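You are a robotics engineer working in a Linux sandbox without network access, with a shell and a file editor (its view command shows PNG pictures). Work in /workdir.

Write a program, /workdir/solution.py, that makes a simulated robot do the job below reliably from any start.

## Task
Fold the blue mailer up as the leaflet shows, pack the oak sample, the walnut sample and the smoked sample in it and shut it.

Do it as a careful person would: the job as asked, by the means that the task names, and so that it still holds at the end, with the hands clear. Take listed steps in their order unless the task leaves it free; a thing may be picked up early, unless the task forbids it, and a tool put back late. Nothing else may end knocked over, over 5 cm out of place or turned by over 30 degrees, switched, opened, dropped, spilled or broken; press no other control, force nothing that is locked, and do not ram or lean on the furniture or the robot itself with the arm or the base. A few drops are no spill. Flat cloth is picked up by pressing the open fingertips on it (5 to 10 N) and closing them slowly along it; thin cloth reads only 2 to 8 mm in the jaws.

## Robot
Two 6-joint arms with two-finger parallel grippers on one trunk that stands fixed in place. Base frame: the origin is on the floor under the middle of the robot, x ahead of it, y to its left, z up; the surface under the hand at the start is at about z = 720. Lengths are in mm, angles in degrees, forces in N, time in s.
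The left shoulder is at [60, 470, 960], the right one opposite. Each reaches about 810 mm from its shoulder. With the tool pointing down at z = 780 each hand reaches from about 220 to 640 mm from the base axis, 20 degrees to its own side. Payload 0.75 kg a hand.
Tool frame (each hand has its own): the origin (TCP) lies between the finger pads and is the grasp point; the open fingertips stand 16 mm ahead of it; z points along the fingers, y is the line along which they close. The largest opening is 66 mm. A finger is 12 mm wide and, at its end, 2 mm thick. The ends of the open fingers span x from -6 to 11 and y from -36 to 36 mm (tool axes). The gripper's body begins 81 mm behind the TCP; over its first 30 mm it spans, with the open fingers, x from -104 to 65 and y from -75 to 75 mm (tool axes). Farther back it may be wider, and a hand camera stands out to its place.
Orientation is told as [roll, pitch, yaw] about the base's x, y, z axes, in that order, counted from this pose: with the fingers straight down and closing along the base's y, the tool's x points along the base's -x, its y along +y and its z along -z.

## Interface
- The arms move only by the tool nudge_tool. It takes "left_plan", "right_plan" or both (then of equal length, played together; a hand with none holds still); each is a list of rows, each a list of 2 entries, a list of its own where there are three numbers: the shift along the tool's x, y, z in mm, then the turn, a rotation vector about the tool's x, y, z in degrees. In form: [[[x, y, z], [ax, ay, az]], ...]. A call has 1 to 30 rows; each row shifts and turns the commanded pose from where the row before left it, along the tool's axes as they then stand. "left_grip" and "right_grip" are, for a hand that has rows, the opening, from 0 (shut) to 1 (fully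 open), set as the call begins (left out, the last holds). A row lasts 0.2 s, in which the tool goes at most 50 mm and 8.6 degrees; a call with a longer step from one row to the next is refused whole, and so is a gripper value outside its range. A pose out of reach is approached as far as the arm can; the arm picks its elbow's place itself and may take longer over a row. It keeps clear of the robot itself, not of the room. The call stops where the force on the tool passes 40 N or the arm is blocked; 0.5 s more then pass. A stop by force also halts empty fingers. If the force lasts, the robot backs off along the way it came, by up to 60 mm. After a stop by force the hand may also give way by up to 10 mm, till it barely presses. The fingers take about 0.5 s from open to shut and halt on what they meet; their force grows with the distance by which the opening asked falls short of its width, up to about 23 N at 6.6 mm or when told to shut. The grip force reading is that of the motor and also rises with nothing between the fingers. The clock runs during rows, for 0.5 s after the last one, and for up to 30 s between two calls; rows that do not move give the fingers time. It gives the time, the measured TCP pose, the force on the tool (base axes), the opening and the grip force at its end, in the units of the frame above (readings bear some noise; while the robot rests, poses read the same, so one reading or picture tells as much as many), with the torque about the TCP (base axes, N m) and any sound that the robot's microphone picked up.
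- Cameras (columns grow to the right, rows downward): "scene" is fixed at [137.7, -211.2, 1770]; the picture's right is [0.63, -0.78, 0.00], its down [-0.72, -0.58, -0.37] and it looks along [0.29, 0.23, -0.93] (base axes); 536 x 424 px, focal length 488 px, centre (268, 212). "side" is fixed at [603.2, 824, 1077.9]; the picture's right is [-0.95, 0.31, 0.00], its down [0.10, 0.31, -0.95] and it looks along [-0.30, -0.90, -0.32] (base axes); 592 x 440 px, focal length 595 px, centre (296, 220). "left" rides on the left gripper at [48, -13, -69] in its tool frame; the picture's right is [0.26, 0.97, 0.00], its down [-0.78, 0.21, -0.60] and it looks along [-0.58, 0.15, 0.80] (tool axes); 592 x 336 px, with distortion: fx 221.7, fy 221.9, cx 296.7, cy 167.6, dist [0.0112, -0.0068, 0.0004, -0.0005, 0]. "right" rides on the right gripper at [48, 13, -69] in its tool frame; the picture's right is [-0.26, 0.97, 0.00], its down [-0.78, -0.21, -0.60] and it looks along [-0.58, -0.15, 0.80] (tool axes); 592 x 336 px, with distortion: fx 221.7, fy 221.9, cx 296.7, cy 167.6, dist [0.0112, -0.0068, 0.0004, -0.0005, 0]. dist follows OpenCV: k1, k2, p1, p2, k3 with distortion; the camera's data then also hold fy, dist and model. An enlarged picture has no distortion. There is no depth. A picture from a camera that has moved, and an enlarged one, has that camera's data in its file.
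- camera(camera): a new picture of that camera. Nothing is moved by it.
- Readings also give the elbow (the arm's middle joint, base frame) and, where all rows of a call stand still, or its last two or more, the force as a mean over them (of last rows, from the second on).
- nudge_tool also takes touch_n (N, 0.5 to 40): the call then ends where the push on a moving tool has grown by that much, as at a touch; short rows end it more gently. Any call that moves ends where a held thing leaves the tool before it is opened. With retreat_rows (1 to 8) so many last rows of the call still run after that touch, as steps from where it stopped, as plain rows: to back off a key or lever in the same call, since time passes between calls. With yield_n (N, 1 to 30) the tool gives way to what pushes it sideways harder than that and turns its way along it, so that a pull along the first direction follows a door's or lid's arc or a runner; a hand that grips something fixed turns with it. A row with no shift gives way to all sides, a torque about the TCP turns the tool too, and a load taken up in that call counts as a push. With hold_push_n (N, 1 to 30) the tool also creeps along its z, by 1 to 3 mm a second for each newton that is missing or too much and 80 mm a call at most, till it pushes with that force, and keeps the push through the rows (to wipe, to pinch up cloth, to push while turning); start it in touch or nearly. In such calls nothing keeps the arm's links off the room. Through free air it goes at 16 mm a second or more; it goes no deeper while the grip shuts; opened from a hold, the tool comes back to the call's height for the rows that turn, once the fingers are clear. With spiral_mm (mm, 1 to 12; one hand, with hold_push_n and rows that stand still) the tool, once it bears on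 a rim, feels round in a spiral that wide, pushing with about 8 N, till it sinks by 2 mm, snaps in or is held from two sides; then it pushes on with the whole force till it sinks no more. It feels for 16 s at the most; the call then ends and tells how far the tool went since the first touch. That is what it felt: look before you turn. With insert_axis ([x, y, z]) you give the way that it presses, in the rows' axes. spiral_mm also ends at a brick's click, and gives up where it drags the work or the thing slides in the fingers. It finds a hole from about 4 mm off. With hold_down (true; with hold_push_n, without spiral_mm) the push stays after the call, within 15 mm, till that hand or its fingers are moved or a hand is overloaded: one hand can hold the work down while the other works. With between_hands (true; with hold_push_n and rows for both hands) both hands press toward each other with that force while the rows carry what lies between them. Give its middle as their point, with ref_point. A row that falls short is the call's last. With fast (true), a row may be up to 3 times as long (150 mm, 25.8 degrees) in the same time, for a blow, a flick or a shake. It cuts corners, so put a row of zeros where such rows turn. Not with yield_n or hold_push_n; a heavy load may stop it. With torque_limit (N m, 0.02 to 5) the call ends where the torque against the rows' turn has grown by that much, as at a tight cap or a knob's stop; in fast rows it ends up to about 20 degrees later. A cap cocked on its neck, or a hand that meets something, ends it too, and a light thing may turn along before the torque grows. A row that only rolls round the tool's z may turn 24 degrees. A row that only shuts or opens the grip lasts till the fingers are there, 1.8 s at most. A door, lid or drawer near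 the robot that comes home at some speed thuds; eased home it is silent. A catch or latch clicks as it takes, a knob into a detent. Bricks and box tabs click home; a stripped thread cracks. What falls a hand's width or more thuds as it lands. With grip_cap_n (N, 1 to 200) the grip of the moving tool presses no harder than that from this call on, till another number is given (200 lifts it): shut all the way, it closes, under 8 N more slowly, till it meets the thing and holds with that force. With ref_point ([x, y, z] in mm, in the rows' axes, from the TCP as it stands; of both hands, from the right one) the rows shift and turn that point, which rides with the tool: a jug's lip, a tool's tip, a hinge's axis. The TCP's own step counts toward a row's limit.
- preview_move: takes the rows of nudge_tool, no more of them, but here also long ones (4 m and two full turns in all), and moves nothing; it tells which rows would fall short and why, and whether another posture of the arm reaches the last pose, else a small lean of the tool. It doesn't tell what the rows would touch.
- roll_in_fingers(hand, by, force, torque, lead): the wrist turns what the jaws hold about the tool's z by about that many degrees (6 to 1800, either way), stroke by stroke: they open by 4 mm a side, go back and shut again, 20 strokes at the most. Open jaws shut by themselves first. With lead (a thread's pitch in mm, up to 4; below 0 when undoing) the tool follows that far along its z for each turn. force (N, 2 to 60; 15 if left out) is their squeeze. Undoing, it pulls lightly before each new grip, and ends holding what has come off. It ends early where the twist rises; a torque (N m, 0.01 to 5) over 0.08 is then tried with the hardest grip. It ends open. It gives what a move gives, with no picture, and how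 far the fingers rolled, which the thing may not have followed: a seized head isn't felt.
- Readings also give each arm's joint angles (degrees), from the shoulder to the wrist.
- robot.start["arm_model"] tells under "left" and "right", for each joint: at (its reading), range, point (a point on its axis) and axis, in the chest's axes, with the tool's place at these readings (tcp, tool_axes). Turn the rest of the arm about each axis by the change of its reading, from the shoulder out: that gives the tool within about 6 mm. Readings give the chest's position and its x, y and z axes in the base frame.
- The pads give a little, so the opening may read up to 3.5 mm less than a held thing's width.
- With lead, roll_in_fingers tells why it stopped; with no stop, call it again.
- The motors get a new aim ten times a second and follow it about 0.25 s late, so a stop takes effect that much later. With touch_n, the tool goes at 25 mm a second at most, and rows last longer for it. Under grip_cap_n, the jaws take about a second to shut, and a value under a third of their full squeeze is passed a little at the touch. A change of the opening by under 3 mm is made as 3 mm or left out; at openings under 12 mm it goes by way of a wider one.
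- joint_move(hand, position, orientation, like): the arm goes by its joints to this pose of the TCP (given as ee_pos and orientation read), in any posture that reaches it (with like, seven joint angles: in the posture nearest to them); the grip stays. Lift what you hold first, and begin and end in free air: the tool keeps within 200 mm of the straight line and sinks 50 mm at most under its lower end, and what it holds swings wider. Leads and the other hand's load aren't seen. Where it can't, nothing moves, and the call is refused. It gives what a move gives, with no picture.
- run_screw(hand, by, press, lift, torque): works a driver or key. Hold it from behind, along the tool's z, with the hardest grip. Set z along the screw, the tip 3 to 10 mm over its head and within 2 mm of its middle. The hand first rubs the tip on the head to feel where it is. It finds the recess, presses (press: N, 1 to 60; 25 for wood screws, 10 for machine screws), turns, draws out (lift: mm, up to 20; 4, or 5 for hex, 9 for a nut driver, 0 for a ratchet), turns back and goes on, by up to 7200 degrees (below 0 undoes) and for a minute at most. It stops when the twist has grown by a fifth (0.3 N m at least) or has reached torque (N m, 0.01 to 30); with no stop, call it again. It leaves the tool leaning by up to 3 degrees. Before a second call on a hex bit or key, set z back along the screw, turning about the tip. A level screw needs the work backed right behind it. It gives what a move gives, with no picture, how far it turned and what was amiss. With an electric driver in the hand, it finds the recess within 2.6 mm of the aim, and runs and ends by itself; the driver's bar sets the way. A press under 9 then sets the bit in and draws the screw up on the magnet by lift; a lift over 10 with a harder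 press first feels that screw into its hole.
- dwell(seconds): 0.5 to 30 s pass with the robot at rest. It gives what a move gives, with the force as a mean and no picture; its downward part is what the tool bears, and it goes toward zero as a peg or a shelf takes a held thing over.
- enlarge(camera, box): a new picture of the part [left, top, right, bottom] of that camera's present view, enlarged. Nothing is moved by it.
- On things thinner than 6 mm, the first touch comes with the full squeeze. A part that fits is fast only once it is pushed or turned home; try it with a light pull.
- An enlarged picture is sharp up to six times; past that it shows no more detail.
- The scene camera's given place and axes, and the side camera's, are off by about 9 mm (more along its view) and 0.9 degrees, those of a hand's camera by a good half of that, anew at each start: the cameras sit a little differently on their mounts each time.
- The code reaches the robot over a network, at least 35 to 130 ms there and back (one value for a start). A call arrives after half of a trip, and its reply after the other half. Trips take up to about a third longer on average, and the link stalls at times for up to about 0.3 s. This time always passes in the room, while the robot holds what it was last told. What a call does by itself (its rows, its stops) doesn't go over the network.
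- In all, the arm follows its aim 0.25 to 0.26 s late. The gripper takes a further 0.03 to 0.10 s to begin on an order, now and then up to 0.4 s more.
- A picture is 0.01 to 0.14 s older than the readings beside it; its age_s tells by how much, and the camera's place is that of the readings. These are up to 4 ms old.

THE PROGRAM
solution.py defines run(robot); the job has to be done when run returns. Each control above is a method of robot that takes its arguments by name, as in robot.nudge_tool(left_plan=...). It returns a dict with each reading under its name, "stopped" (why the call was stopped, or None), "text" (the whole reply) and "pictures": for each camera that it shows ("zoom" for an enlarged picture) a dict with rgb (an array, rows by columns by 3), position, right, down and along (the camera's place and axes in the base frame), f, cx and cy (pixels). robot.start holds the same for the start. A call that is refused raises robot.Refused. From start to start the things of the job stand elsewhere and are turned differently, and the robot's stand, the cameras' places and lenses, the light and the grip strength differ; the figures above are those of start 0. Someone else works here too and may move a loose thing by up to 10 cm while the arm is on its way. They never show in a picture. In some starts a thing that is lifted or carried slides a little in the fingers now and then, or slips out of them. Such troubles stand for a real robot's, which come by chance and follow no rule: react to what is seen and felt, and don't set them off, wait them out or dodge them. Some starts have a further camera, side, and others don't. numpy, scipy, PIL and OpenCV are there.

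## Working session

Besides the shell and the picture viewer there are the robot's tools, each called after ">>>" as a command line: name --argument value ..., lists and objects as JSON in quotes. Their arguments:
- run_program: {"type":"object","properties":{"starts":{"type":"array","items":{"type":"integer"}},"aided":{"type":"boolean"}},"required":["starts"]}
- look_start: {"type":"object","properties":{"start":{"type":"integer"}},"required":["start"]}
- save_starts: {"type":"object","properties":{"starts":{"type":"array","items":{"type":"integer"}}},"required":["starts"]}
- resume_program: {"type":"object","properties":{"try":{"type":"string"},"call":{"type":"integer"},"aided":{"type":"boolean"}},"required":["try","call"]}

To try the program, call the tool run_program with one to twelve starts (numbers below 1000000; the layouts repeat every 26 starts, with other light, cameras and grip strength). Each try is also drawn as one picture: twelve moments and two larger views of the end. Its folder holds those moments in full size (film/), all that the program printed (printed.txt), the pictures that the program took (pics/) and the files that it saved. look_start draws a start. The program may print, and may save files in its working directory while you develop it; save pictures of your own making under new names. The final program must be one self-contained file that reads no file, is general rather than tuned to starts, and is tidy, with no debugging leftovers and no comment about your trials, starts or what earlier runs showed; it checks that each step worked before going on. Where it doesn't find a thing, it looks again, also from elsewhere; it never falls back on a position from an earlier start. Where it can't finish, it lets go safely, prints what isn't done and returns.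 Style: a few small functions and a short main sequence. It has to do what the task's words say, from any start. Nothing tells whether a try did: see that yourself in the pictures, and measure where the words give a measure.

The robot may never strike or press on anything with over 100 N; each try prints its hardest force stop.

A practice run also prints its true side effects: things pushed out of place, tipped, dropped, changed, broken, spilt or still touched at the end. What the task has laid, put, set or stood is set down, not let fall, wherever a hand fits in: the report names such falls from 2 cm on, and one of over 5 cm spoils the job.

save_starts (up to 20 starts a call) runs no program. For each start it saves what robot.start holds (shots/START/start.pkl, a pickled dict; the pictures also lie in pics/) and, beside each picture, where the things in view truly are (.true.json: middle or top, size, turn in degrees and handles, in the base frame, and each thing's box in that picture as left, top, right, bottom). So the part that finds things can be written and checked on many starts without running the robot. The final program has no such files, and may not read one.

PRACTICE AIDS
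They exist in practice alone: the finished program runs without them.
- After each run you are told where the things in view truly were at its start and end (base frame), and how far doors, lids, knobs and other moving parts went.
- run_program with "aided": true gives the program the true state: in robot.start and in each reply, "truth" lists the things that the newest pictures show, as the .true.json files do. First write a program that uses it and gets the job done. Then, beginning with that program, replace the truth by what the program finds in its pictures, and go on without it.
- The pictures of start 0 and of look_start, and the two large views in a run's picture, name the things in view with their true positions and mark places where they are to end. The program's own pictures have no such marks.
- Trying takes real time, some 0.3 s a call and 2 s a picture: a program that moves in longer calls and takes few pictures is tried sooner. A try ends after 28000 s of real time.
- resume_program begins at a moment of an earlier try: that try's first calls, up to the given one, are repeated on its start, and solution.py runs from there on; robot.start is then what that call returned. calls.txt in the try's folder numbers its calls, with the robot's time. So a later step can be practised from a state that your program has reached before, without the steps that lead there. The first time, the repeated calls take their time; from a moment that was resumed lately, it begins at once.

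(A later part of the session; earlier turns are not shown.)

>>> run_program --starts '[168,169,170,171,172,173,174,175,176,177,178,179]'

```text
start 168: the program ran to its end; ended at 1809 s after 822 calls; force stops 0; side effects: none; picture: runs/075_start168/film.png
truly, at the start (base frame, mm): blue mailer middle [330.0, -74.0, 721.0], turned -62.0 degrees; oak sample middle [539.0, 237.0, 728.0], turned -3.0 degrees; blue mailer inside top [334.0, -72.0, 723.0], turned -62.0 degrees; walnut sample middle [650.0, 132.0, 728.0], turned -19.0 degrees; smoked sample middle [533.0, -277.0, 728.0], turned 21.0 degrees; spike ring middle [362.0, 705.0, 728.0], turned -134.0 degrees; spike ring middle [273.0, 705.0, 728.0], turned -180.0 degrees; blue mailer right outer wall middle [387.0, -179.0, 721.0], turned to -0.0 degrees (shut 90.0, open 0.0); blue mailer right wall top middle [403.0, -208.0, 721.0], turned to -0.0 degrees (shut 90.0, open 0.0); blue mailer right front ear middle [310.0, -207.0, 721.0], turned to -0.0 degrees (shut 90.0, open 0.0); blue mailer right inner wall middle [418.0, -237.0, 721.0], turned to -0.0 degrees (shut 90.0, open 0.0); spike ring middle [451.0, 705.0, 728.0], turned -88.0 degrees; blue mailer right back ear middle [452.0, -130.0, 721.0], turned to 0.0 degrees (shut 90.0, open 0.0); spike ring middle [451.0, 795.0, 728.0], turned -65.0 degrees; blue mailer front wall middle [258.0, -113.0, 721.0], turned to 0.0 degrees (shut 90.0, open 0.0); blue mailer back wall middle [402.0, -35.0, 721.0], turned to -0.0 degrees (shut 90.0, open 0.0)
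truly, at the end (base frame, mm): blue mailer middle [361.0, -7.0, 721.0], turned -93.0 degrees; oak sample middle [365.0, 17.0, 731.0], turned -2.0 degrees; blue mailer inside top [365.0, -7.0, 723.0], turned -93.0 degrees; walnut sample middle [360.0, -36.0, 731.0], turned -4.0 degrees; smoked sample middle [364.0, -9.0, 747.0], turned -6.0 degrees; blue mailer right wall top middle [357.0, -92.0, 783.0], turned to 80.5 degrees (shut 90.0, open 0.0); blue mailer left wall top middle [364.0, 78.0, 782.0], turned to 92.3 degrees (shut 90.0, open 0.0); blue mailer right outer wall middle [357.0, -95.0, 752.0], turned to 89.6 degrees (shut 90.0, open 0.0); blue mailer left outer wall middle [365.0, 81.0, 752.0], turned to 89.6 degrees (shut 90.0, open 0.0); blue mailer right inner wall middle [357.0, -88.0, 754.0], turned to 98.7 degrees (shut 90.0, open 0.0); blue mailer right front ear middle [327.0, -91.0, 751.0], turned to 89.5 degrees (shut 90.0, open 0.0); blue mailer right lid wing middle [358.0, -84.0, 758.0], turned to 89.0 degrees (shut 90.0, open 0.0); blue mailer left front ear middle [335.0, 79.0, 751.0], turned to 89.4 degrees (shut 90.0, open 0.0); blue mailer right back ear middle [385.0, -93.0, 750.0], turned to 89.5 degrees (shut 90.0, open 0.0); blue mailer left lid wing middle [365.0, 70.0, 758.0], turned to 89.0 degrees (shut 90.0, open 0.0); blue mailer left inner wall middle [364.0, 74.0, 753.0], turned to 87.1 degrees (shut 90.0, open 0.0)
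truly, parts that move: blue mailer right outer wall turns from 90 (shut) to 0 (open) degrees: -0 at the start, -0 to 90.4 on the way, 89.6 at the end; blue mailer right wall top turns from 90 (shut) to 0 (open) degrees: -0 at the start, -0.2 to 98.3 on the way, 80.5 at the end; blue mailer right front ear turns from 90 (shut) to 0 (open) degrees: -0 at the start, -27.8 to 160.7 on the way, 89.5 at the end; blue mailer right inner wall turns from 90 (shut) to 0 (open) degrees: -0 at the start, -0 to 111.8 on the way, 98.7 at the end; blue mailer right back ear turns from 90 (shut) to 0 (open) degrees: 0 at the start, -32 to 153.5 on the way, 89.5 at the end; blue mailer front wall turns from 90 (shut) to 0 (open) degrees: 0 at the start, 0 to 148.6 on the way, 89.3 at the end; blue mailer back wall turns from 90 (shut) to 0 (open) degrees: -0 at the start, -0 to 149.3 on the way, 91.1 at the end; blue mailer left lid wing turns from 90 (shut) to 0 (open) degrees: 0 at the start, 0 to 152.6 on the way, 89 at the end
The mailer is folded, packed and shut.

start 169: the program ran to its end; ended at 1766 s after 751 calls; force stops 0; side effects: none; picture: runs/075_start169/film.png
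truly, at the start (base frame, mm): blue mailer middle [327.0, 71.0, 721.0], turned -111.0 degrees; oak sample middle [397.0, 394.0, 728.0], turned 160.0 degrees; blue mailer inside top [331.0, 70.0, 723.0], turned -111.0 degrees; walnut sample middle [563.0, 301.0, 728.0], turned 3.0 degrees; smoked sample middle [548.0, -167.0, 728.0], turned 78.0 degrees; blue mailer right back ear middle [364.0, -58.0, 721.0], turned to 0.0 degrees (shut 90.0, open 0.0); blue mailer right outer wall middle [285.0, -40.0, 721.0], turned to -0.0 degrees (shut 90.0, open 0.0); blue mailer back wall middle [404.0, 42.0, 721.0], turned to -0.0 degrees (shut 90.0, open 0.0); blue mailer right wall top middle [273.0, -72.0, 721.0], turned to -0.0 degrees (shut 90.0, open 0.0); blue mailer right lid wing middle [444.0, -79.0, 721.0], turned to 0.0 degrees (shut 90.0, open 0.0); blue mailer right inner wall middle [261.0, -102.0, 721.0], turned to -0.0 degrees (shut 90.0, open 0.0); blue mailer lid middle [479.0, 14.0, 721.0], turned to -0.0 degrees (shut 90.0, open 0.0); blue mailer right front ear middle [214.0, -1.0, 721.0], turned to -0.0 degrees (shut 90.0, open 0.0); blue mailer front wall middle [251.0, 100.0, 721.0], turned to 0.0 degrees (shut 90.0, open 0.0); blue mailer left back ear middle [441.0, 143.0, 721.0], turned to 0.0 degrees (shut 90.0, open 0.0); blue mailer left outer wall middle [369.0, 183.0, 721.0], turned to -0.0 degrees (shut 90.0, open 0.0)
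truly, at the end (base frame, mm): blue mailer middle [379.0, -8.0, 721.0], turned -94.0 degrees; oak sample middle [384.0, 22.0, 731.0], turned -6.0 degrees; blue mailer inside top [383.0, -8.0, 723.0], turned -94.0 degrees; walnut sample middle [376.0, -34.0, 731.0], turned -4.0 degrees; smoked sample middle [378.0, -12.0, 747.0], turned -5.0 degrees; blue mailer left wall top middle [384.0, 77.0, 782.0], turned to 94.2 degrees (shut 90.0, open 0.0); blue mailer right wall top middle [373.0, -93.0, 783.0], turned to 81.7 degrees (shut 90.0, open 0.0); blue mailer left outer wall middle [384.0, 80.0, 752.0], turned to 89.6 degrees (shut 90.0, open 0.0); blue mailer left front ear middle [355.0, 79.0, 751.0], turned to 89.4 degrees (shut 90.0, open 0.0); blue mailer right outer wall middle [373.0, -96.0, 752.0], turned to 89.6 degrees (shut 90.0, open 0.0); blue mailer left inner wall middle [384.0, 73.0, 752.0], turned to 85.1 degrees (shut 90.0, open 0.0); blue mailer left lid wing middle [385.0, 68.0, 758.0], turned to 91.5 degrees (shut 90.0, open 0.0); blue mailer left back ear middle [412.0, 75.0, 750.0], turned to 89.5 degrees (shut 90.0, open 0.0); blue mailer right inner wall middle [373.0, -89.0, 754.0], turned to 97.6 degrees (shut 90.0, open 0.0); blue mailer right front ear middle [344.0, -91.0, 751.0], turned to 89.4 degrees (shut 90.0, open 0.0); blue mailer right lid wing middle [375.0, -85.0, 758.0], turned to 89.0 degrees (shut 90.0, open 0.0)
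truly, parts that move: blue mailer right back ear turns from 90 (shut) to 0 (open) degrees: 0 at the start, -37.5 to 146.3 on the way, 89.5 at the end; blue mailer right outer wall turns from 90 (shut) to 0 (open) degrees: -0 at the start, -0 to 90.4 on the way, 89.6 at the end; blue mailer back wall turns from 90 (shut) to 0 (open) degrees: -0 at the start, -0 to 150.8 on the way, 91.1 at the end; blue mailer right wall top turns from 90 (shut) to 0 (open) degrees: -0 at the start, -0.2 to 98.4 on the way, 81.7 at the end; blue mailer right lid wing turns from 90 (shut) to 0 (open) degrees: 0 at the start, -16.5 to 150.6 on the way, 89 at the end; blue mailer right inner wall turns from 90 (shut) to 0 (open) degrees: -0 at the start, -0 to 108.9 on the way, 97.6 at the end; blue mailer lid turns from 90 (shut) to 0 (open) degrees: -0 at the start, -4.3 to 91.5 on the way, 91.4 at the end; blue mailer right front ear turns from 90 (shut) to 0 (open) degrees: -0 at the start, -34.3 to 143.6 on the way, 89.4 at the end
The mailer is folded, packed and shut.

start 170: the program ran to its end; ended at 1795 s after 805 calls; force stops 0; side effects: none; picture: runs/075_start170/film.png
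truly, at the start (base frame, mm): blue mailer middle [328.0, -14.0, 721.0], turned -79.0 degrees; oak sample middle [470.0, 301.0, 728.0], turned -158.0 degrees; blue mailer inside top [332.0, -14.0, 723.0], turned -79.0 degrees; walnut sample middle [547.0, 218.0, 728.0], turned -1.0 degrees; smoked sample middle [510.0, -177.0, 728.0], turned 35.0 degrees; blue mailer left inner wall middle [293.0, 168.0, 721.0], turned to -0.0 degrees (shut 90.0, open 0.0); blue mailer right outer wall middle [351.0, -131.0, 721.0], turned to -0.0 degrees (shut 90.0, open 0.0); blue mailer left wall top middle [299.0, 136.0, 721.0], turned to -0.0 degrees (shut 90.0, open 0.0); blue mailer left back ear middle [387.0, 107.0, 721.0], turned to 0.0 degrees (shut 90.0, open 0.0); blue mailer right wall top middle [357.0, -164.0, 721.0], turned to -0.0 degrees (shut 90.0, open 0.0); blue mailer right front ear middle [269.0, -135.0, 721.0], turned to -0.0 degrees (shut 90.0, open 0.0); blue mailer left outer wall middle [305.0, 103.0, 721.0], turned to -0.0 degrees (shut 90.0, open 0.0); blue mailer right inner wall middle [364.0, -197.0, 721.0], turned to -0.0 degrees (shut 90.0, open 0.0); blue mailer left lid wing middle [469.0, 114.0, 721.0], turned to 0.0 degrees (shut 90.0, open 0.0); blue mailer right back ear middle [428.0, -104.0, 721.0], turned to 0.0 degrees (shut 90.0, open 0.0); blue mailer front wall middle [248.0, -30.0, 721.0], turned to 0.0 degrees (shut 90.0, open 0.0)
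truly, at the end (base frame, mm): blue mailer middle [372.0, -8.0, 721.0], turned -93.0 degrees; oak sample middle [377.0, 18.0, 731.0], turned 174.0 degrees; blue mailer inside top [376.0, -8.0, 723.0], turned -93.0 degrees; walnut sample middle [372.0, -34.0, 731.0], turned -3.0 degrees; smoked sample middle [375.0, -9.0, 747.0], turned -3.0 degrees; blue mailer right wall top middle [368.0, -93.0, 783.0], turned to 81.0 degrees (shut 90.0, open 0.0); blue mailer left wall top middle [376.0, 78.0, 783.0], turned to 85.4 degrees (shut 90.0, open 0.0); blue mailer right outer wall middle [368.0, -96.0, 752.0], turned to 89.6 degrees (shut 90.0, open 0.0); blue mailer right front ear middle [339.0, -91.0, 751.0], turned to 89.4 degrees (shut 90.0, open 0.0); blue mailer left outer wall middle [376.0, 81.0, 752.0], turned to 89.6 degrees (shut 90.0, open 0.0); blue mailer right inner wall middle [368.0, -89.0, 754.0], turned to 98.2 degrees (shut 90.0, open 0.0); blue mailer left front ear middle [347.0, 79.0, 751.0], turned to 89.4 degrees (shut 90.0, open 0.0); blue mailer right lid wing middle [370.0, -85.0, 758.0], turned to 89.0 degrees (shut 90.0, open 0.0); blue mailer right back ear middle [396.0, -94.0, 750.0], turned to 89.5 degrees (shut 90.0, open 0.0); blue mailer left inner wall middle [376.0, 74.0, 753.0], turned to 93.9 degrees (shut 90.0, open 0.0); blue mailer left lid wing middle [377.0, 68.0, 758.0], turned to 92.5 degrees (shut 90.0, open 0.0)
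truly, parts that move: blue mailer left inner wall turns from 90 (shut) to 0 (open) degrees: -0 at the start, -0 to 109.8 on the way, 93.9 at the end; blue mailer right outer wall turns from 90 (shut) to 0 (open) degrees: -0 at the start, -0 to 90.4 on the way, 89.6 at the end; blue mailer left wall top turns from 90 (shut) to 0 (open) degrees: -0 at the start, -0.7 to 96.2 on the way, 85.4 at the end; blue mailer left back ear turns from 90 (shut) to 0 (open) degrees: 0 at the start, -28.2 to 155.3 on the way, 89.5 at the end; blue mailer right wall top turns from 90 (shut) to 0 (open) degrees: -0 at the start, -0.2 to 98.5 on the way, 81 at the end; blue mailer right front ear turns from 90 (shut) to 0 (open) degrees: -0 at the start, -34.6 to 144.8 on the way, 89.4 at the end; blue mailer left outer wall turns from 90 (shut) to 0 (open) degrees: -0 at the start, -0.9 to 90.6 on the way, 89.6 at the end; blue mailer right inner wall turns from 90 (shut) to 0 (open) degrees: -0 at the start, -0 to 110.4 on the way, 98.2 at the end
The mailer is folded, packed and shut.

start 171: the program ran to its end; ended at 1696 s after 779 calls; force stops 0; side effects: none; picture: runs/075_start171/film.png
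truly, at the start (base frame, mm): blue mailer middle [344.0, -68.0, 721.0], turned -109.0 degrees; oak sample middle [360.0, 198.0, 728.0], turned 173.0 degrees; blue mailer inside top [348.0, -69.0, 723.0], turned -109.0 degrees; walnut sample middle [504.0, 271.0, 728.0], turned 17.0 degrees; smoked sample middle [407.0, -321.0, 728.0], turned -108.0 degrees; blue mailer right back ear middle [385.0, -196.0, 721.0], turned to 0.0 degrees (shut 90.0, open 0.0); blue mailer right outer wall middle [305.0, -180.0, 721.0], turned to -0.0 degrees (shut 90.0, open 0.0); blue mailer right wall top middle [294.0, -212.0, 721.0], turned to -0.0 degrees (shut 90.0, open 0.0); blue mailer right lid wing middle [465.0, -215.0, 721.0], turned to 0.0 degrees (shut 90.0, open 0.0); blue mailer right inner wall middle [283.0, -243.0, 721.0], turned to -0.0 degrees (shut 90.0, open 0.0); blue mailer back wall middle [422.0, -95.0, 721.0], turned to -0.0 degrees (shut 90.0, open 0.0); blue mailer left inner wall middle [405.0, 108.0, 721.0], turned to -0.0 degrees (shut 90.0, open 0.0); blue mailer left wall top middle [394.0, 77.0, 721.0], turned to -0.0 degrees (shut 90.0, open 0.0); blue mailer lid middle [497.0, -121.0, 721.0], turned to -0.0 degrees (shut 90.0, open 0.0); blue mailer right front ear middle [232.0, -143.0, 721.0], turned to -0.0 degrees (shut 90.0, open 0.0); blue mailer left front ear middle [303.0, 60.0, 721.0], turned to -0.0 degrees (shut 90.0, open 0.0)
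truly, at the end (base frame, mm): blue mailer middle [375.0, -1.0, 721.0], turned -93.0 degrees; oak sample middle [379.0, 30.0, 731.0], turned 171.0 degrees; blue mailer inside top [379.0, -1.0, 723.0], turned -93.0 degrees; walnut sample middle [376.0, -28.0, 731.0], turned -3.0 degrees; smoked sample middle [376.0, -1.0, 747.0], turned -3.0 degrees; blue mailer left wall top middle [378.0, 84.0, 782.0], turned to 94.8 degrees (shut 90.0, open 0.0); blue mailer right wall top middle [371.0, -86.0, 783.0], turned to 80.9 degrees (shut 90.0, open 0.0); blue mailer left outer wall middle [379.0, 87.0, 752.0], turned to 89.6 degrees (shut 90.0, open 0.0); blue mailer left front ear middle [349.0, 85.0, 751.0], turned to 89.4 degrees (shut 90.0, open 0.0); blue mailer left inner wall middle [378.0, 80.0, 752.0], turned to 84.5 degrees (shut 90.0, open 0.0); blue mailer left lid wing middle [379.0, 75.0, 758.0], turned to 92.0 degrees (shut 90.0, open 0.0); blue mailer right outer wall middle [371.0, -89.0, 752.0], turned to 89.6 degrees (shut 90.0, open 0.0); blue mailer left back ear middle [407.0, 83.0, 750.0], turned to 89.5 degrees (shut 90.0, open 0.0); blue mailer right front ear middle [342.0, -85.0, 751.0], turned to 89.4 degrees (shut 90.0, open 0.0); blue mailer right inner wall middle [371.0, -82.0, 754.0], turned to 98.4 degrees (shut 90.0, open 0.0); blue mailer right lid wing middle [373.0, -78.0, 758.0], turned to 89.0 degrees (shut 90.0, open 0.0)
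truly, parts that move: blue mailer right back ear turns from 90 (shut) to 0 (open) degrees: 0 at the start, -35.7 to 148.9 on the way, 89.5 at the end; blue mailer right outer wall turns from 90 (shut) to 0 (open) degrees: -0 at the start, -0 to 90.4 on the way, 89.6 at the end; blue mailer right wall top turns from 90 (shut) to 0 (open) degrees: -0 at the start, -0.4 to 98.6 on the way, 80.9 at the end; blue mailer right lid wing turns from 90 (shut) to 0 (open) degrees: 0 at the start, -15 to 147.8 on the way, 89 at the end; blue mailer right inner wall turns from 90 (shut) to 0 (open) degrees: -0 at the start, -0 to 112.4 on the way, 98.4 at the end; blue mailer back wall turns from 90 (shut) to 0 (open) degrees: -0 at the start, -0 to 150.3 on the way, 91.1 at the end; blue mailer left inner wall turns from 90 (shut) to 0 (open) degrees: -0 at the start, -0 to 109.4 on the way, 84.5 at the end; blue mailer left wall top turns from 90 (shut) to 0 (open) degrees: -0 at the start, -0.6 to 98.1 on the way, 94.8 at the end
The mailer is folded, packed and shut.

start 172: the program ran to its end; ended at 1978 s after 850 calls; force stops 1, the hardest at 40 N; side effects: none; picture: runs/075_start172/film.png
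truly, at the start (base frame, mm): blue mailer middle [382.0, -169.0, 721.0], turned -104.0 degrees; oak sample middle [572.0, 202.0, 728.0], turned 151.0 degrees; blue mailer inside top [385.0, -170.0, 723.0], turned -104.0 degrees; walnut sample middle [529.0, 34.0, 728.0], turned -92.0 degrees; smoked sample middle [447.0, -419.0, 728.0], turned 94.0 degrees; blue mailer left inner wall middle [426.0, 12.0, 721.0], turned to -0.0 degrees (shut 90.0, open 0.0); blue mailer left wall top middle [418.0, -20.0, 721.0], turned to -0.0 degrees (shut 90.0, open 0.0); blue mailer left outer wall middle [410.0, -53.0, 721.0], turned to -0.0 degrees (shut 90.0, open 0.0); blue mailer left front ear middle [329.0, -45.0, 721.0], turned to -0.0 degrees (shut 90.0, open 0.0); blue mailer left back ear middle [485.0, -84.0, 721.0], turned to 0.0 degrees (shut 90.0, open 0.0); blue mailer right back ear middle [434.0, -292.0, 721.0], turned to 0.0 degrees (shut 90.0, open 0.0); blue mailer left lid wing middle [563.0, -111.0, 721.0], turned to 0.0 degrees (shut 90.0, open 0.0); blue mailer right wall top middle [345.0, -317.0, 721.0], turned to -0.0 degrees (shut 90.0, open 0.0); blue mailer right inner wall middle [338.0, -349.0, 721.0], turned to -0.0 degrees (shut 90.0, open 0.0); blue mailer right outer wall middle [353.0, -285.0, 721.0], turned to -0.0 degrees (shut 90.0, open 0.0); blue mailer front wall middle [302.0, -150.0, 721.0], turned to 0.0 degrees (shut 90.0, open 0.0)
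truly, at the end (base frame, mm): blue mailer middle [374.0, -3.0, 721.0], turned -91.0 degrees; oak sample middle [376.0, 23.0, 731.0], turned 180.0 degrees; blue mailer inside top [378.0, -3.0, 723.0], turned -91.0 degrees; walnut sample middle [377.0, -29.0, 731.0], turned -1.0 degrees; smoked sample middle [376.0, -2.0, 747.0], turned -180.0 degrees; brass wing nut middle [348.0, 368.0, 730.0], turned -20.0 degrees; blue mailer right wall top middle [373.0, -88.0, 783.0], turned to 81.2 degrees (shut 90.0, open 0.0); blue mailer left wall top middle [375.0, 82.0, 782.0], turned to 91.0 degrees (shut 90.0, open 0.0); steel collar middle [423.0, 370.0, 725.0], turned 180.0 degrees; blue mailer right outer wall middle [373.0, -91.0, 752.0], turned to 89.6 degrees (shut 90.0, open 0.0); blue mailer left outer wall middle [375.0, 86.0, 752.0], turned to 89.5 degrees (shut 90.0, open 0.0); blue mailer right front ear middle [344.0, -88.0, 751.0], turned to 89.4 degrees (shut 90.0, open 0.0); blue mailer left front ear middle [346.0, 82.0, 751.0], turned to 89.4 degrees (shut 90.0, open 0.0); blue mailer right inner wall middle [373.0, -84.0, 754.0], turned to 98.1 degrees (shut 90.0, open 0.0); blue mailer right lid wing middle [375.0, -80.0, 758.0], turned to 89.3 degrees (shut 90.0, open 0.0); blue mailer left inner wall middle [375.0, 78.0, 753.0], turned to 88.3 degrees (shut 90.0, open 0.0)
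truly, parts that move: blue mailer left inner wall turns from 90 (shut) to 0 (open) degrees: -0 at the start, -0 to 109.3 on the way, 88.3 at the end; blue mailer left wall top turns from 90 (shut) to 0 (open) degrees: -0 at the start, -0.6 to 98.1 on the way, 91 at the end; blue mailer left outer wall turns from 90 (shut) to 0 (open) degrees: -0 at the start, -0.5 to 90.4 on the way, 89.5 at the end; blue mailer left front ear turns from 90 (shut) to 0 (open) degrees: -0 at the start, -26.9 to 144.3 on the way, 89.4 at the end; blue mailer left back ear turns from 90 (shut) to 0 (open) degrees: 0 at the start, -45.7 to 150.2 on the way, 89.5 at the end; blue mailer right back ear turns from 90 (shut) to 0 (open) degrees: 0 at the start, -45.7 to 148.9 on the way, 89.5 at the end; blue mailer left lid wing turns from 90 (shut) to 0 (open) degrees: 0 at the start, 0 to 154.6 on the way, 90.3 at the end; blue mailer right wall top turns from 90 (shut) to 0 (open) degrees: -0 at the start, -0.3 to 98.5 on the way, 81.2 at the end
lift front: stopped in row 8 (left hand): the force on the tool passed its limit at 40 N (the readings are from after the stop); the commanded pose is now the measured one
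The mailer is folded, packed and shut.

start 173: the program ran to its end; ended at 1943 s after 823 calls; force stops 0; side effects: none; picture: runs/075_start173/film.png
truly, at the start (base frame, mm): blue mailer middle [378.0, -5.0, 721.0], turned -119.0 degrees; oak sample middle [351.0, 259.0, 728.0], turned 43.0 degrees; blue mailer inside top [381.0, -6.0, 723.0], turned -119.0 degrees; walnut sample middle [572.0, 186.0, 728.0], turned -174.0 degrees; smoked sample middle [509.0, -259.0, 728.0], turned 180.0 degrees; blue mailer right wall top middle [303.0, -138.0, 721.0], turned to -0.0 degrees (shut 90.0, open 0.0); blue mailer right outer wall middle [320.0, -108.0, 721.0], turned to -0.0 degrees (shut 90.0, open 0.0); blue mailer right inner wall middle [287.0, -167.0, 721.0], turned to -0.0 degrees (shut 90.0, open 0.0); blue mailer right back ear middle [396.0, -138.0, 721.0], turned to 0.0 degrees (shut 90.0, open 0.0); blue mailer right front ear middle [255.0, -59.0, 721.0], turned to -0.0 degrees (shut 90.0, open 0.0); blue mailer right lid wing middle [471.0, -171.0, 721.0], turned to 0.0 degrees (shut 90.0, open 0.0); blue mailer left front ear middle [360.0, 129.0, 721.0], turned to -0.0 degrees (shut 90.0, open 0.0); blue mailer back wall middle [450.0, -45.0, 721.0], turned to -0.0 degrees (shut 90.0, open 0.0); blue mailer front wall middle [307.0, 35.0, 721.0], turned to 0.0 degrees (shut 90.0, open 0.0); blue mailer left outer wall middle [436.0, 99.0, 721.0], turned to -0.0 degrees (shut 90.0, open 0.0); blue mailer left wall top middle [452.0, 129.0, 721.0], turned to -0.0 degrees (shut 90.0, open 0.0)
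truly, at the end (base frame, mm): blue mailer middle [375.0, -3.0, 721.0], turned -92.0 degrees; oak sample middle [379.0, 29.0, 731.0], turned -7.0 degrees; blue mailer inside top [379.0, -3.0, 723.0], turned -92.0 degrees; walnut sample middle [376.0, -29.0, 731.0], turned 179.0 degrees; smoked sample middle [378.0, -1.0, 747.0], turned 177.0 degrees; blue mailer right wall top middle [373.0, -89.0, 783.0], turned to 82.0 degrees (shut 90.0, open 0.0); blue mailer left wall top middle [378.0, 82.0, 782.0], turned to 93.7 degrees (shut 90.0, open 0.0); blue mailer right outer wall middle [373.0, -92.0, 752.0], turned to 89.6 degrees (shut 90.0, open 0.0); blue mailer left outer wall middle [378.0, 85.0, 752.0], turned to 89.6 degrees (shut 90.0, open 0.0); blue mailer left front ear middle [349.0, 83.0, 751.0], turned to 89.4 degrees (shut 90.0, open 0.0); blue mailer right front ear middle [343.0, -87.0, 751.0], turned to 89.4 degrees (shut 90.0, open 0.0); blue mailer right inner wall middle [373.0, -85.0, 754.0], turned to 97.3 degrees (shut 90.0, open 0.0); blue mailer right lid wing middle [374.0, -79.0, 758.0], turned to 93.0 degrees (shut 90.0, open 0.0); blue mailer right back ear middle [401.0, -89.0, 750.0], turned to 89.5 degrees (shut 90.0, open 0.0); blue mailer left inner wall middle [378.0, 78.0, 752.0], turned to 85.6 degrees (shut 90.0, open 0.0); blue mailer left lid wing middle [379.0, 74.0, 758.0], turned to 89.8 degrees (shut 90.0, open 0.0)
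truly, parts that move: blue mailer right wall top turns from 90 (shut) to 0 (open) degrees: -0 at the start, -0.2 to 98.5 on the way, 82 at the end; blue mailer right outer wall turns from 90 (shut) to 0 (open) degrees: -0 at the start, -0 to 90.4 on the way, 89.6 at the end; blue mailer right inner wall turns from 90 (shut) to 0 (open) degrees: -0 at the start, -0 to 109.5 on the way, 97.3 at the end; blue mailer right back ear turns from 90 (shut) to 0 (open) degrees: 0 at the start, -29.2 to 151.7 on the way, 89.5 at the end; blue mailer right front ear turns from 90 (shut) to 0 (open) degrees: -0 at the start, -33.1 to 141.7 on the way, 89.4 at the end; blue mailer right lid wing turns from 90 (shut) to 0 (open) degrees: 0 at the start, -14.7 to 157.2 on the way, 93 at the end; blue mailer left front ear turns from 90 (shut) to 0 (open) degrees: -0 at the start, -33.1 to 144.6 on the way, 89.4 at the end; blue mailer back wall turns from 90 (shut) to 0 (open) degrees: -0 at the start, -0 to 148.7 on the way, 91.1 at the end
The mailer is folded, packed and shut.

start 174: the program ran to its end; ended at 1843 s after 805 calls; force stops 0; side effects: none; picture: runs/075_start174/film.png
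truly, at the start (base frame, mm): blue mailer middle [254.0, 89.0, 721.0], turned -70.0 degrees; oak sample middle [410.0, 357.0, 728.0], turned -113.0 degrees; blue mailer inside top [258.0, 90.0, 723.0], turned -70.0 degrees; walnut sample middle [551.0, 177.0, 728.0], turned -48.0 degrees; smoked sample middle [455.0, -254.0, 728.0], turned -71.0 degrees; blue mailer left lid wing middle [374.0, 237.0, 721.0], turned to 0.0 degrees (shut 90.0, open 0.0); blue mailer left back ear middle [294.0, 217.0, 721.0], turned to 0.0 degrees (shut 90.0, open 0.0); blue mailer lid middle [407.0, 143.0, 721.0], turned to -0.0 degrees (shut 90.0, open 0.0); blue mailer back wall middle [332.0, 116.0, 721.0], turned to -0.0 degrees (shut 90.0, open 0.0); blue mailer tuck flap middle [479.0, 169.0, 721.0], turned to -0.0 degrees (shut 90.0, open 0.0); blue mailer left outer wall middle [214.0, 201.0, 721.0], turned to -0.0 degrees (shut 90.0, open 0.0); blue mailer right back ear middle [366.0, 14.0, 721.0], turned to 0.0 degrees (shut 90.0, open 0.0); blue mailer right wall top middle [306.0, -55.0, 721.0], turned to -0.0 degrees (shut 90.0, open 0.0); blue mailer right outer wall middle [294.0, -23.0, 721.0], turned to -0.0 degrees (shut 90.0, open 0.0); blue mailer left wall top middle [203.0, 233.0, 721.0], turned to -0.0 degrees (shut 90.0, open 0.0); blue mailer right inner wall middle [317.0, -86.0, 721.0], turned to -0.0 degrees (shut 90.0, open 0.0)
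truly, at the end (base frame, mm): blue mailer middle [368.0, -1.0, 721.0], turned -92.0 degrees; oak sample middle [371.0, 25.0, 731.0], turned 177.0 degrees; blue mailer inside top [372.0, -1.0, 723.0], turned -92.0 degrees; walnut sample middle [368.0, -29.0, 731.0], turned -3.0 degrees; smoked sample middle [370.0, -1.0, 747.0], turned -3.0 degrees; blue mailer right wall top middle [365.0, -86.0, 783.0], turned to 82.2 degrees (shut 90.0, open 0.0); blue mailer left wall top middle [372.0, 84.0, 782.0], turned to 94.2 degrees (shut 90.0, open 0.0); blue mailer right outer wall middle [364.0, -89.0, 752.0], turned to 89.6 degrees (shut 90.0, open 0.0); blue mailer right front ear middle [335.0, -85.0, 751.0], turned to 89.4 degrees (shut 90.0, open 0.0); blue mailer right inner wall middle [365.0, -82.0, 754.0], turned to 97.1 degrees (shut 90.0, open 0.0); blue mailer left outer wall middle [372.0, 88.0, 752.0], turned to 89.6 degrees (shut 90.0, open 0.0); blue mailer right lid wing middle [366.0, -78.0, 758.0], turned to 89.0 degrees (shut 90.0, open 0.0); blue mailer right back ear middle [393.0, -87.0, 750.0], turned to 89.5 degrees (shut 90.0, open 0.0); blue mailer left inner wall middle [372.0, 81.0, 752.0], turned to 85.1 degrees (shut 90.0, open 0.0); blue mailer left lid wing middle [373.0, 76.0, 758.0], turned to 90.7 degrees (shut 90.0, open 0.0); blue mailer left back ear middle [400.0, 83.0, 750.0], turned to 89.5 degrees (shut 90.0, open 0.0)
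truly, parts that move: blue mailer left lid wing turns from 90 (shut) to 0 (open) degrees: 0 at the start, 0 to 155.4 on the way, 90.7 at the end; blue mailer left back ear turns from 90 (shut) to 0 (open) degrees: 0 at the start, -32.1 to 155 on the way, 89.5 at the end; blue mailer lid turns from 90 (shut) to 0 (open) degrees: -0 at the start, -4.1 to 91.5 on the way, 91.4 at the end; blue mailer back wall turns from 90 (shut) to 0 (open) degrees: -0 at the start, -0 to 149.4 on the way, 91.1 at the end; blue mailer tuck flap turns from 90 (shut) to 0 (open) degrees: -0 at the start, -0 to 124 on the way, 88.2 at the end; blue mailer left outer wall turns from 90 (shut) to 0 (open) degrees: -0 at the start, -0.6 to 90.4 on the way, 89.6 at the end; blue mailer right back ear turns from 90 (shut) to 0 (open) degrees: 0 at the start, -32.1 to 150.2 on the way, 89.5 at the end; blue mailer right wall top turns from 90 (shut) to 0 (open) degrees: -0 at the start, -0.2 to 98.4 on the way, 82.2 at the end
The mailer is folded, packed and shut.

start 175: the program ran to its end; ended at 1787 s after 773 calls; force stops 0; side effects: none; picture: runs/075_start175/film.png
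truly, at the start (base frame, mm): blue mailer middle [353.0, -101.0, 721.0], turned -71.0 degrees; oak sample middle [386.0, 350.0, 728.0], turned -41.0 degrees; blue mailer inside top [356.0, -100.0, 723.0], turned -71.0 degrees; walnut sample middle [463.0, 143.0, 728.0], turned 143.0 degrees; smoked sample middle [610.0, -227.0, 728.0], turned -12.0 degrees; blue mailer right outer wall middle [391.0, -214.0, 721.0], turned to -0.0 degrees (shut 90.0, open 0.0); blue mailer right wall top middle [401.0, -246.0, 721.0], turned to -0.0 degrees (shut 90.0, open 0.0); blue mailer right front ear middle [311.0, -229.0, 721.0], turned to -0.0 degrees (shut 90.0, open 0.0); blue mailer right back ear middle [463.0, -178.0, 721.0], turned to 0.0 degrees (shut 90.0, open 0.0); blue mailer left inner wall middle [293.0, 75.0, 721.0], turned to -0.0 degrees (shut 90.0, open 0.0); blue mailer right inner wall middle [412.0, -277.0, 721.0], turned to -0.0 degrees (shut 90.0, open 0.0); blue mailer front wall middle [275.0, -127.0, 721.0], turned to 0.0 degrees (shut 90.0, open 0.0); blue mailer left wall top middle [304.0, 44.0, 721.0], turned to -0.0 degrees (shut 90.0, open 0.0); blue mailer back wall middle [431.0, -75.0, 721.0], turned to -0.0 degrees (shut 90.0, open 0.0); blue mailer left outer wall middle [315.0, 12.0, 721.0], turned to -0.0 degrees (shut 90.0, open 0.0); blue mailer left back ear middle [395.0, 26.0, 721.0], turned to 0.0 degrees (shut 90.0, open 0.0)
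truly, at the end (base frame, mm): blue mailer middle [312.0, 116.0, 721.0], turned -138.0 degrees; oak sample middle [327.0, 134.0, 731.0], turned 129.0 degrees; blue mailer inside top [315.0, 113.0, 723.0], turned -138.0 degrees; walnut sample middle [287.0, 99.0, 731.0], turned 133.0 degrees; smoked sample middle [308.0, 115.0, 747.0], turned -44.0 degrees; blue mailer left wall top middle [376.0, 172.0, 783.0], turned to 89.5 degrees (shut 90.0, open 0.0); blue mailer left front ear middle [356.0, 194.0, 751.0], turned to 89.4 degrees (shut 90.0, open 0.0); blue mailer left lid wing middle [371.0, 166.0, 758.0], turned to 89.0 degrees (shut 90.0, open 0.0); blue mailer left outer wall middle [378.0, 174.0, 752.0], turned to 89.5 degrees (shut 90.0, open 0.0); blue mailer left inner wall middle [373.0, 170.0, 753.0], turned to 89.8 degrees (shut 90.0, open 0.0); blue mailer left back ear middle [394.0, 151.0, 750.0], turned to 89.5 degrees (shut 90.0, open 0.0); blue mailer lid middle [312.0, 115.0, 781.0], turned to 91.1 degrees (shut 90.0, open 0.0); blue mailer front wall middle [278.0, 155.0, 752.0], turned to 89.3 degrees (shut 90.0, open 0.0); blue mailer tuck flap middle [280.0, 152.0, 752.0], turned to 88.4 degrees (shut 90.0, open 0.0); blue mailer back wall middle [346.0, 78.0, 752.0], turned to 91.1 degrees (shut 90.0, open 0.0); blue mailer right wall top middle [248.0, 59.0, 783.0], turned to 81.4 degrees (shut 90.0, open 0.0)
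truly, parts that move: blue mailer right outer wall turns from 90 (shut) to 0 (open) degrees: -0 at the start, -0 to 90.4 on the way, 89.6 at the end; blue mailer right wall top turns from 90 (shut) to 0 (open) degrees: -0 at the start, -0.2 to 98.5 on the way, 81.4 at the end; blue mailer right front ear turns from 90 (shut) to 0 (open) degrees: -0 at the start, -29.5 to 157.6 on the way, 89.4 at the end; blue mailer right back ear turns from 90 (shut) to 0 (open) degrees: 0 at the start, -30.8 to 152.7 on the way, 89.4 at the end; blue mailer left inner wall turns from 90 (shut) to 0 (open) degrees: -0 at the start, -0 to 109.6 on the way, 89.8 at the end; blue mailer right inner wall turns from 90 (shut) to 0 (open) degrees: -0 at the start, -0 to 108.9 on the way, 98.1 at the end; blue mailer front wall turns from 90 (shut) to 0 (open) degrees: 0 at the start, 0 to 149.1 on the way, 89.3 at the end; blue mailer left wall top turns from 90 (shut) to 0 (open) degrees: -0 at the start, -0.8 to 97.4 on the way, 89.5 at the end
The mailer is folded, packed and shut.

start 176: the program ran to its end; ended at 1969 s after 848 calls; force stops 0; side effects: none; picture: runs/075_start176/film.png
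truly, at the start (base frame, mm): blue mailer middle [312.0, -79.0, 721.0], turned -59.0 degrees; oak sample middle [429.0, 235.0, 728.0], turned 4.0 degrees; blue mailer inside top [316.0, -77.0, 723.0], turned -59.0 degrees; walnut sample middle [539.0, 156.0, 728.0], turned -46.0 degrees; smoked sample middle [535.0, -270.0, 728.0], turned -98.0 degrees; blue mailer right outer wall middle [373.0, -181.0, 721.0], turned to -0.0 degrees (shut 90.0, open 0.0); blue mailer right wall top middle [391.0, -210.0, 721.0], turned to -0.0 degrees (shut 90.0, open 0.0); blue mailer right inner wall middle [407.0, -238.0, 721.0], turned to -0.0 degrees (shut 90.0, open 0.0); blue mailer right front ear middle [298.0, -212.0, 721.0], turned to -0.0 degrees (shut 90.0, open 0.0); blue mailer left wall top middle [234.0, 53.0, 721.0], turned to -0.0 degrees (shut 90.0, open 0.0); blue mailer left back ear middle [327.0, 55.0, 721.0], turned to 0.0 degrees (shut 90.0, open 0.0); blue mailer left inner wall middle [217.0, 81.0, 721.0], turned to -0.0 degrees (shut 90.0, open 0.0); blue mailer left outer wall middle [252.0, 24.0, 721.0], turned to -0.0 degrees (shut 90.0, open 0.0); blue mailer right back ear middle [437.0, -130.0, 721.0], turned to 0.0 degrees (shut 90.0, open 0.0); blue mailer front wall middle [242.0, -120.0, 721.0], turned to 0.0 degrees (shut 90.0, open 0.0); blue mailer left lid wing middle [401.0, 90.0, 721.0], turned to 0.0 degrees (shut 90.0, open 0.0)
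truly, at the end (base frame, mm): blue mailer middle [372.0, -4.0, 721.0], turned -93.0 degrees; oak sample middle [376.0, 22.0, 731.0], turned -7.0 degrees; blue mailer inside top [376.0, -4.0, 723.0], turned -93.0 degrees; walnut sample middle [370.0, -29.0, 731.0], turned -4.0 degrees; smoked sample middle [374.0, -3.0, 747.0], turned -3.0 degrees; blue mailer left wall top middle [376.0, 81.0, 782.0], turned to 94.8 degrees (shut 90.0, open 0.0); blue mailer right wall top middle [368.0, -89.0, 783.0], turned to 81.0 degrees (shut 90.0, open 0.0); blue mailer left outer wall middle [377.0, 85.0, 752.0], turned to 89.6 degrees (shut 90.0, open 0.0); blue mailer right outer wall middle [367.0, -92.0, 752.0], turned to 89.6 degrees (shut 90.0, open 0.0); blue mailer left front ear middle [347.0, 83.0, 751.0], turned to 89.4 degrees (shut 90.0, open 0.0); blue mailer right front ear middle [338.0, -87.0, 751.0], turned to 89.4 degrees (shut 90.0, open 0.0); blue mailer right inner wall middle [368.0, -85.0, 754.0], turned to 98.2 degrees (shut 90.0, open 0.0); blue mailer left inner wall middle [376.0, 78.0, 752.0], turned to 84.5 degrees (shut 90.0, open 0.0); blue mailer left lid wing middle [377.0, 73.0, 758.0], turned to 90.9 degrees (shut 90.0, open 0.0); blue mailer right lid wing middle [369.0, -80.0, 758.0], turned to 91.5 degrees (shut 90.0, open 0.0); blue mailer right back ear middle [396.0, -90.0, 750.0], turned to 89.5 degrees (shut 90.0, open 0.0)
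truly, parts that move: blue mailer right outer wall turns from 90 (shut) to 0 (open) degrees: -0 at the start, -0 to 90.4 on the way, 89.6 at the end; blue mailer right wall top turns from 90 (shut) to 0 (open) degrees: -0 at the start, -0.2 to 98.6 on the way, 81 at the end; blue mailer right inner wall turns from 90 (shut) to 0 (open) degrees: -0 at the start, -0 to 108 on the way, 98.2 at the end; blue mailer right front ear turns from 90 (shut) to 0 (open) degrees: -0 at the start, -34.6 to 142.5 on the way, 89.4 at the end; blue mailer left wall top turns from 90 (shut) to 0 (open) degrees: -0 at the start, -0.7 to 96.9 on the way, 94.8 at the end; blue mailer left back ear turns from 90 (shut) to 0 (open) degrees: 0 at the start, -28.5 to 151.3 on the way, 89.5 at the end; blue mailer left inner wall turns from 90 (shut) to 0 (open) degrees: -0 at the start, -0 to 109.1 on the way, 84.5 at the end; blue mailer left outer wall turns from 90 (shut) to 0 (open) degrees: -0 at the start, -0.8 to 90.4 on the way, 89.6 at the end
The mailer is folded, packed and shut.

start 177: the program ran to its end; ended at 1819 s after 807 calls; force stops 0; side effects: none; picture: runs/075_start177/film.png
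truly, at the start (base frame, mm): blue mailer middle [361.0, 29.0, 721.0], turned -122.0 degrees; oak sample middle [360.0, 285.0, 728.0], turned -100.0 degrees; blue mailer inside top [365.0, 26.0, 723.0], turned -122.0 degrees; walnut sample middle [520.0, 269.0, 728.0], turned -131.0 degrees; smoked sample middle [475.0, -259.0, 728.0], turned 156.0 degrees; blue mailer right back ear middle [374.0, -105.0, 721.0], turned to 0.0 degrees (shut 90.0, open 0.0); blue mailer right outer wall middle [299.0, -73.0, 721.0], turned to -0.0 degrees (shut 90.0, open 0.0); blue mailer right wall top middle [281.0, -102.0, 721.0], turned to -0.0 degrees (shut 90.0, open 0.0); blue mailer right inner wall middle [264.0, -130.0, 721.0], turned to -0.0 degrees (shut 90.0, open 0.0); blue mailer right lid wing middle [448.0, -141.0, 721.0], turned to 0.0 degrees (shut 90.0, open 0.0); blue mailer back wall middle [431.0, -14.0, 721.0], turned to -0.0 degrees (shut 90.0, open 0.0); blue mailer right front ear middle [236.0, -21.0, 721.0], turned to -0.0 degrees (shut 90.0, open 0.0); blue mailer lid middle [500.0, -56.0, 721.0], turned to -0.0 degrees (shut 90.0, open 0.0); blue mailer front wall middle [292.0, 71.0, 721.0], turned to 0.0 degrees (shut 90.0, open 0.0); blue mailer left front ear middle [349.0, 162.0, 721.0], turned to -0.0 degrees (shut 90.0, open 0.0); blue mailer tuck flap middle [565.0, -96.0, 721.0], turned to -0.0 degrees (shut 90.0, open 0.0)
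truly, at the end (base frame, mm): blue mailer middle [386.0, 4.0, 721.0], turned -89.0 degrees; oak sample middle [386.0, 35.0, 731.0], turned 179.0 degrees; blue mailer inside top [390.0, 4.0, 723.0], turned -89.0 degrees; walnut sample middle [391.0, -19.0, 731.0], turned 0.0 degrees; smoked sample middle [387.0, 4.0, 747.0], turned -180.0 degrees; blue mailer left wall top middle [386.0, 89.0, 782.0], turned to 94.3 degrees (shut 90.0, open 0.0); blue mailer right wall top middle [387.0, -81.0, 783.0], turned to 81.6 degrees (shut 90.0, open 0.0); blue mailer left outer wall middle [386.0, 92.0, 752.0], turned to 89.6 degrees (shut 90.0, open 0.0); blue mailer left front ear middle [356.0, 89.0, 751.0], turned to 89.4 degrees (shut 90.0, open 0.0); blue mailer left inner wall middle [386.0, 85.0, 752.0], turned to 85.0 degrees (shut 90.0, open 0.0); blue mailer left lid wing middle [387.0, 80.0, 758.0], turned to 93.4 degrees (shut 90.0, open 0.0); blue mailer right outer wall middle [387.0, -85.0, 752.0], turned to 89.6 degrees (shut 90.0, open 0.0); blue mailer right front ear middle [358.0, -82.0, 751.0], turned to 89.4 degrees (shut 90.0, open 0.0); blue mailer left back ear middle [414.0, 89.0, 750.0], turned to 89.5 degrees (shut 90.0, open 0.0); blue mailer right inner wall middle [387.0, -78.0, 754.0], turned to 97.7 degrees (shut 90.0, open 0.0); blue mailer right lid wing middle [389.0, -73.0, 758.0], turned to 89.5 degrees (shut 90.0, open 0.0)
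truly, parts that move: blue mailer right back ear turns from 90 (shut) to 0 (open) degrees: 0 at the start, -35.9 to 149.8 on the way, 89.5 at the end; blue mailer right outer wall turns from 90 (shut) to 0 (open) degrees: -0 at the start, -0 to 90.4 on the way, 89.6 at the end; blue mailer right wall top turns from 90 (shut) to 0 (open) degrees: -0 at the start, -0.2 to 98.8 on the way, 81.6 at the end; blue mailer right inner wall turns from 90 (shut) to 0 (open) degrees: -0 at the start, -0 to 111.1 on the way, 97.7 at the end; blue mailer right lid wing turns from 90 (shut) to 0 (open) degrees: 0 at the start, -14.2 to 153.8 on the way, 89.5 at the end; blue mailer back wall turns from 90 (shut) to 0 (open) degrees: -0 at the start, -0 to 150.2 on the way, 91.1 at the end; blue mailer right front ear turns from 90 (shut) to 0 (open) degrees: -0 at the start, -29.7 to 144 on the way, 89.4 at the end; blue mailer lid turns from 90 (shut) to 0 (open) degrees: -0 at the start, -4.6 to 91.5 on the way, 91.4 at the end
The mailer is folded, packed and shut.

start 178: the program ran to its end; ended at 1657 s after 735 calls; force stops 0; side effects: none; picture: runs/075_start178/film.png
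truly, at the start (base frame, mm): blue mailer middle [293.0, 79.0, 721.0], turned -87.0 degrees; oak sample middle [427.0, 315.0, 728.0], turned -149.0 degrees; blue mailer inside top [297.0, 79.0, 723.0], turned -87.0 degrees; walnut sample middle [591.0, 309.0, 728.0], turned -54.0 degrees; smoked sample middle [515.0, -269.0, 728.0], turned 107.0 degrees; blue mailer left back ear middle [369.0, 190.0, 721.0], turned to 0.0 degrees (shut 90.0, open 0.0); blue mailer left lid wing middle [451.0, 186.0, 721.0], turned to 0.0 degrees (shut 90.0, open 0.0); blue mailer left inner wall middle [285.0, 265.0, 721.0], turned to -0.0 degrees (shut 90.0, open 0.0); blue mailer left wall top middle [286.0, 232.0, 721.0], turned to -0.0 degrees (shut 90.0, open 0.0); blue mailer left outer wall middle [288.0, 198.0, 721.0], turned to -0.0 degrees (shut 90.0, open 0.0); blue mailer right back ear middle [379.0, -24.0, 721.0], turned to 0.0 degrees (shut 90.0, open 0.0); blue mailer right outer wall middle [299.0, -40.0, 721.0], turned to -0.0 degrees (shut 90.0, open 0.0); blue mailer right wall top middle [300.0, -73.0, 721.0], turned to -0.0 degrees (shut 90.0, open 0.0); blue mailer right inner wall middle [302.0, -106.0, 721.0], turned to -0.0 degrees (shut 90.0, open 0.0); blue mailer right lid wing middle [460.0, -12.0, 721.0], turned to 0.0 degrees (shut 90.0, open 0.0); blue mailer back wall middle [375.0, 83.0, 721.0], turned to -0.0 degrees (shut 90.0, open 0.0)
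truly, at the end (base frame, mm): blue mailer middle [382.0, -1.0, 721.0], turned -91.0 degrees; oak sample middle [385.0, 32.0, 731.0], turned 175.0 degrees; blue mailer inside top [386.0, -1.0, 723.0], turned -91.0 degrees; walnut sample middle [383.0, -26.0, 731.0], turned -1.0 degrees; smoked sample middle [382.0, -2.0, 747.0], turned 172.0 degrees; blue mailer left wall top middle [384.0, 84.0, 782.0], turned to 92.2 degrees (shut 90.0, open 0.0); blue mailer right wall top middle [380.0, -86.0, 783.0], turned to 82.6 degrees (shut 90.0, open 0.0); blue mailer left outer wall middle [384.0, 88.0, 752.0], turned to 89.6 degrees (shut 90.0, open 0.0); blue mailer left front ear middle [355.0, 85.0, 751.0], turned to 89.4 degrees (shut 90.0, open 0.0); blue mailer right outer wall middle [380.0, -89.0, 752.0], turned to 89.6 degrees (shut 90.0, open 0.0); blue mailer left inner wall middle [384.0, 81.0, 753.0], turned to 87.1 degrees (shut 90.0, open 0.0); blue mailer left lid wing middle [385.0, 76.0, 758.0], turned to 90.1 degrees (shut 90.0, open 0.0); blue mailer right front ear middle [351.0, -85.0, 751.0], turned to 89.4 degrees (shut 90.0, open 0.0); blue mailer right inner wall middle [380.0, -82.0, 754.0], turned to 96.6 degrees (shut 90.0, open 0.0); blue mailer left back ear middle [413.0, 84.0, 750.0], turned to 89.5 degrees (shut 90.0, open 0.0); blue mailer right lid wing middle [381.0, -78.0, 758.0], turned to 89.0 degrees (shut 90.0, open 0.0)
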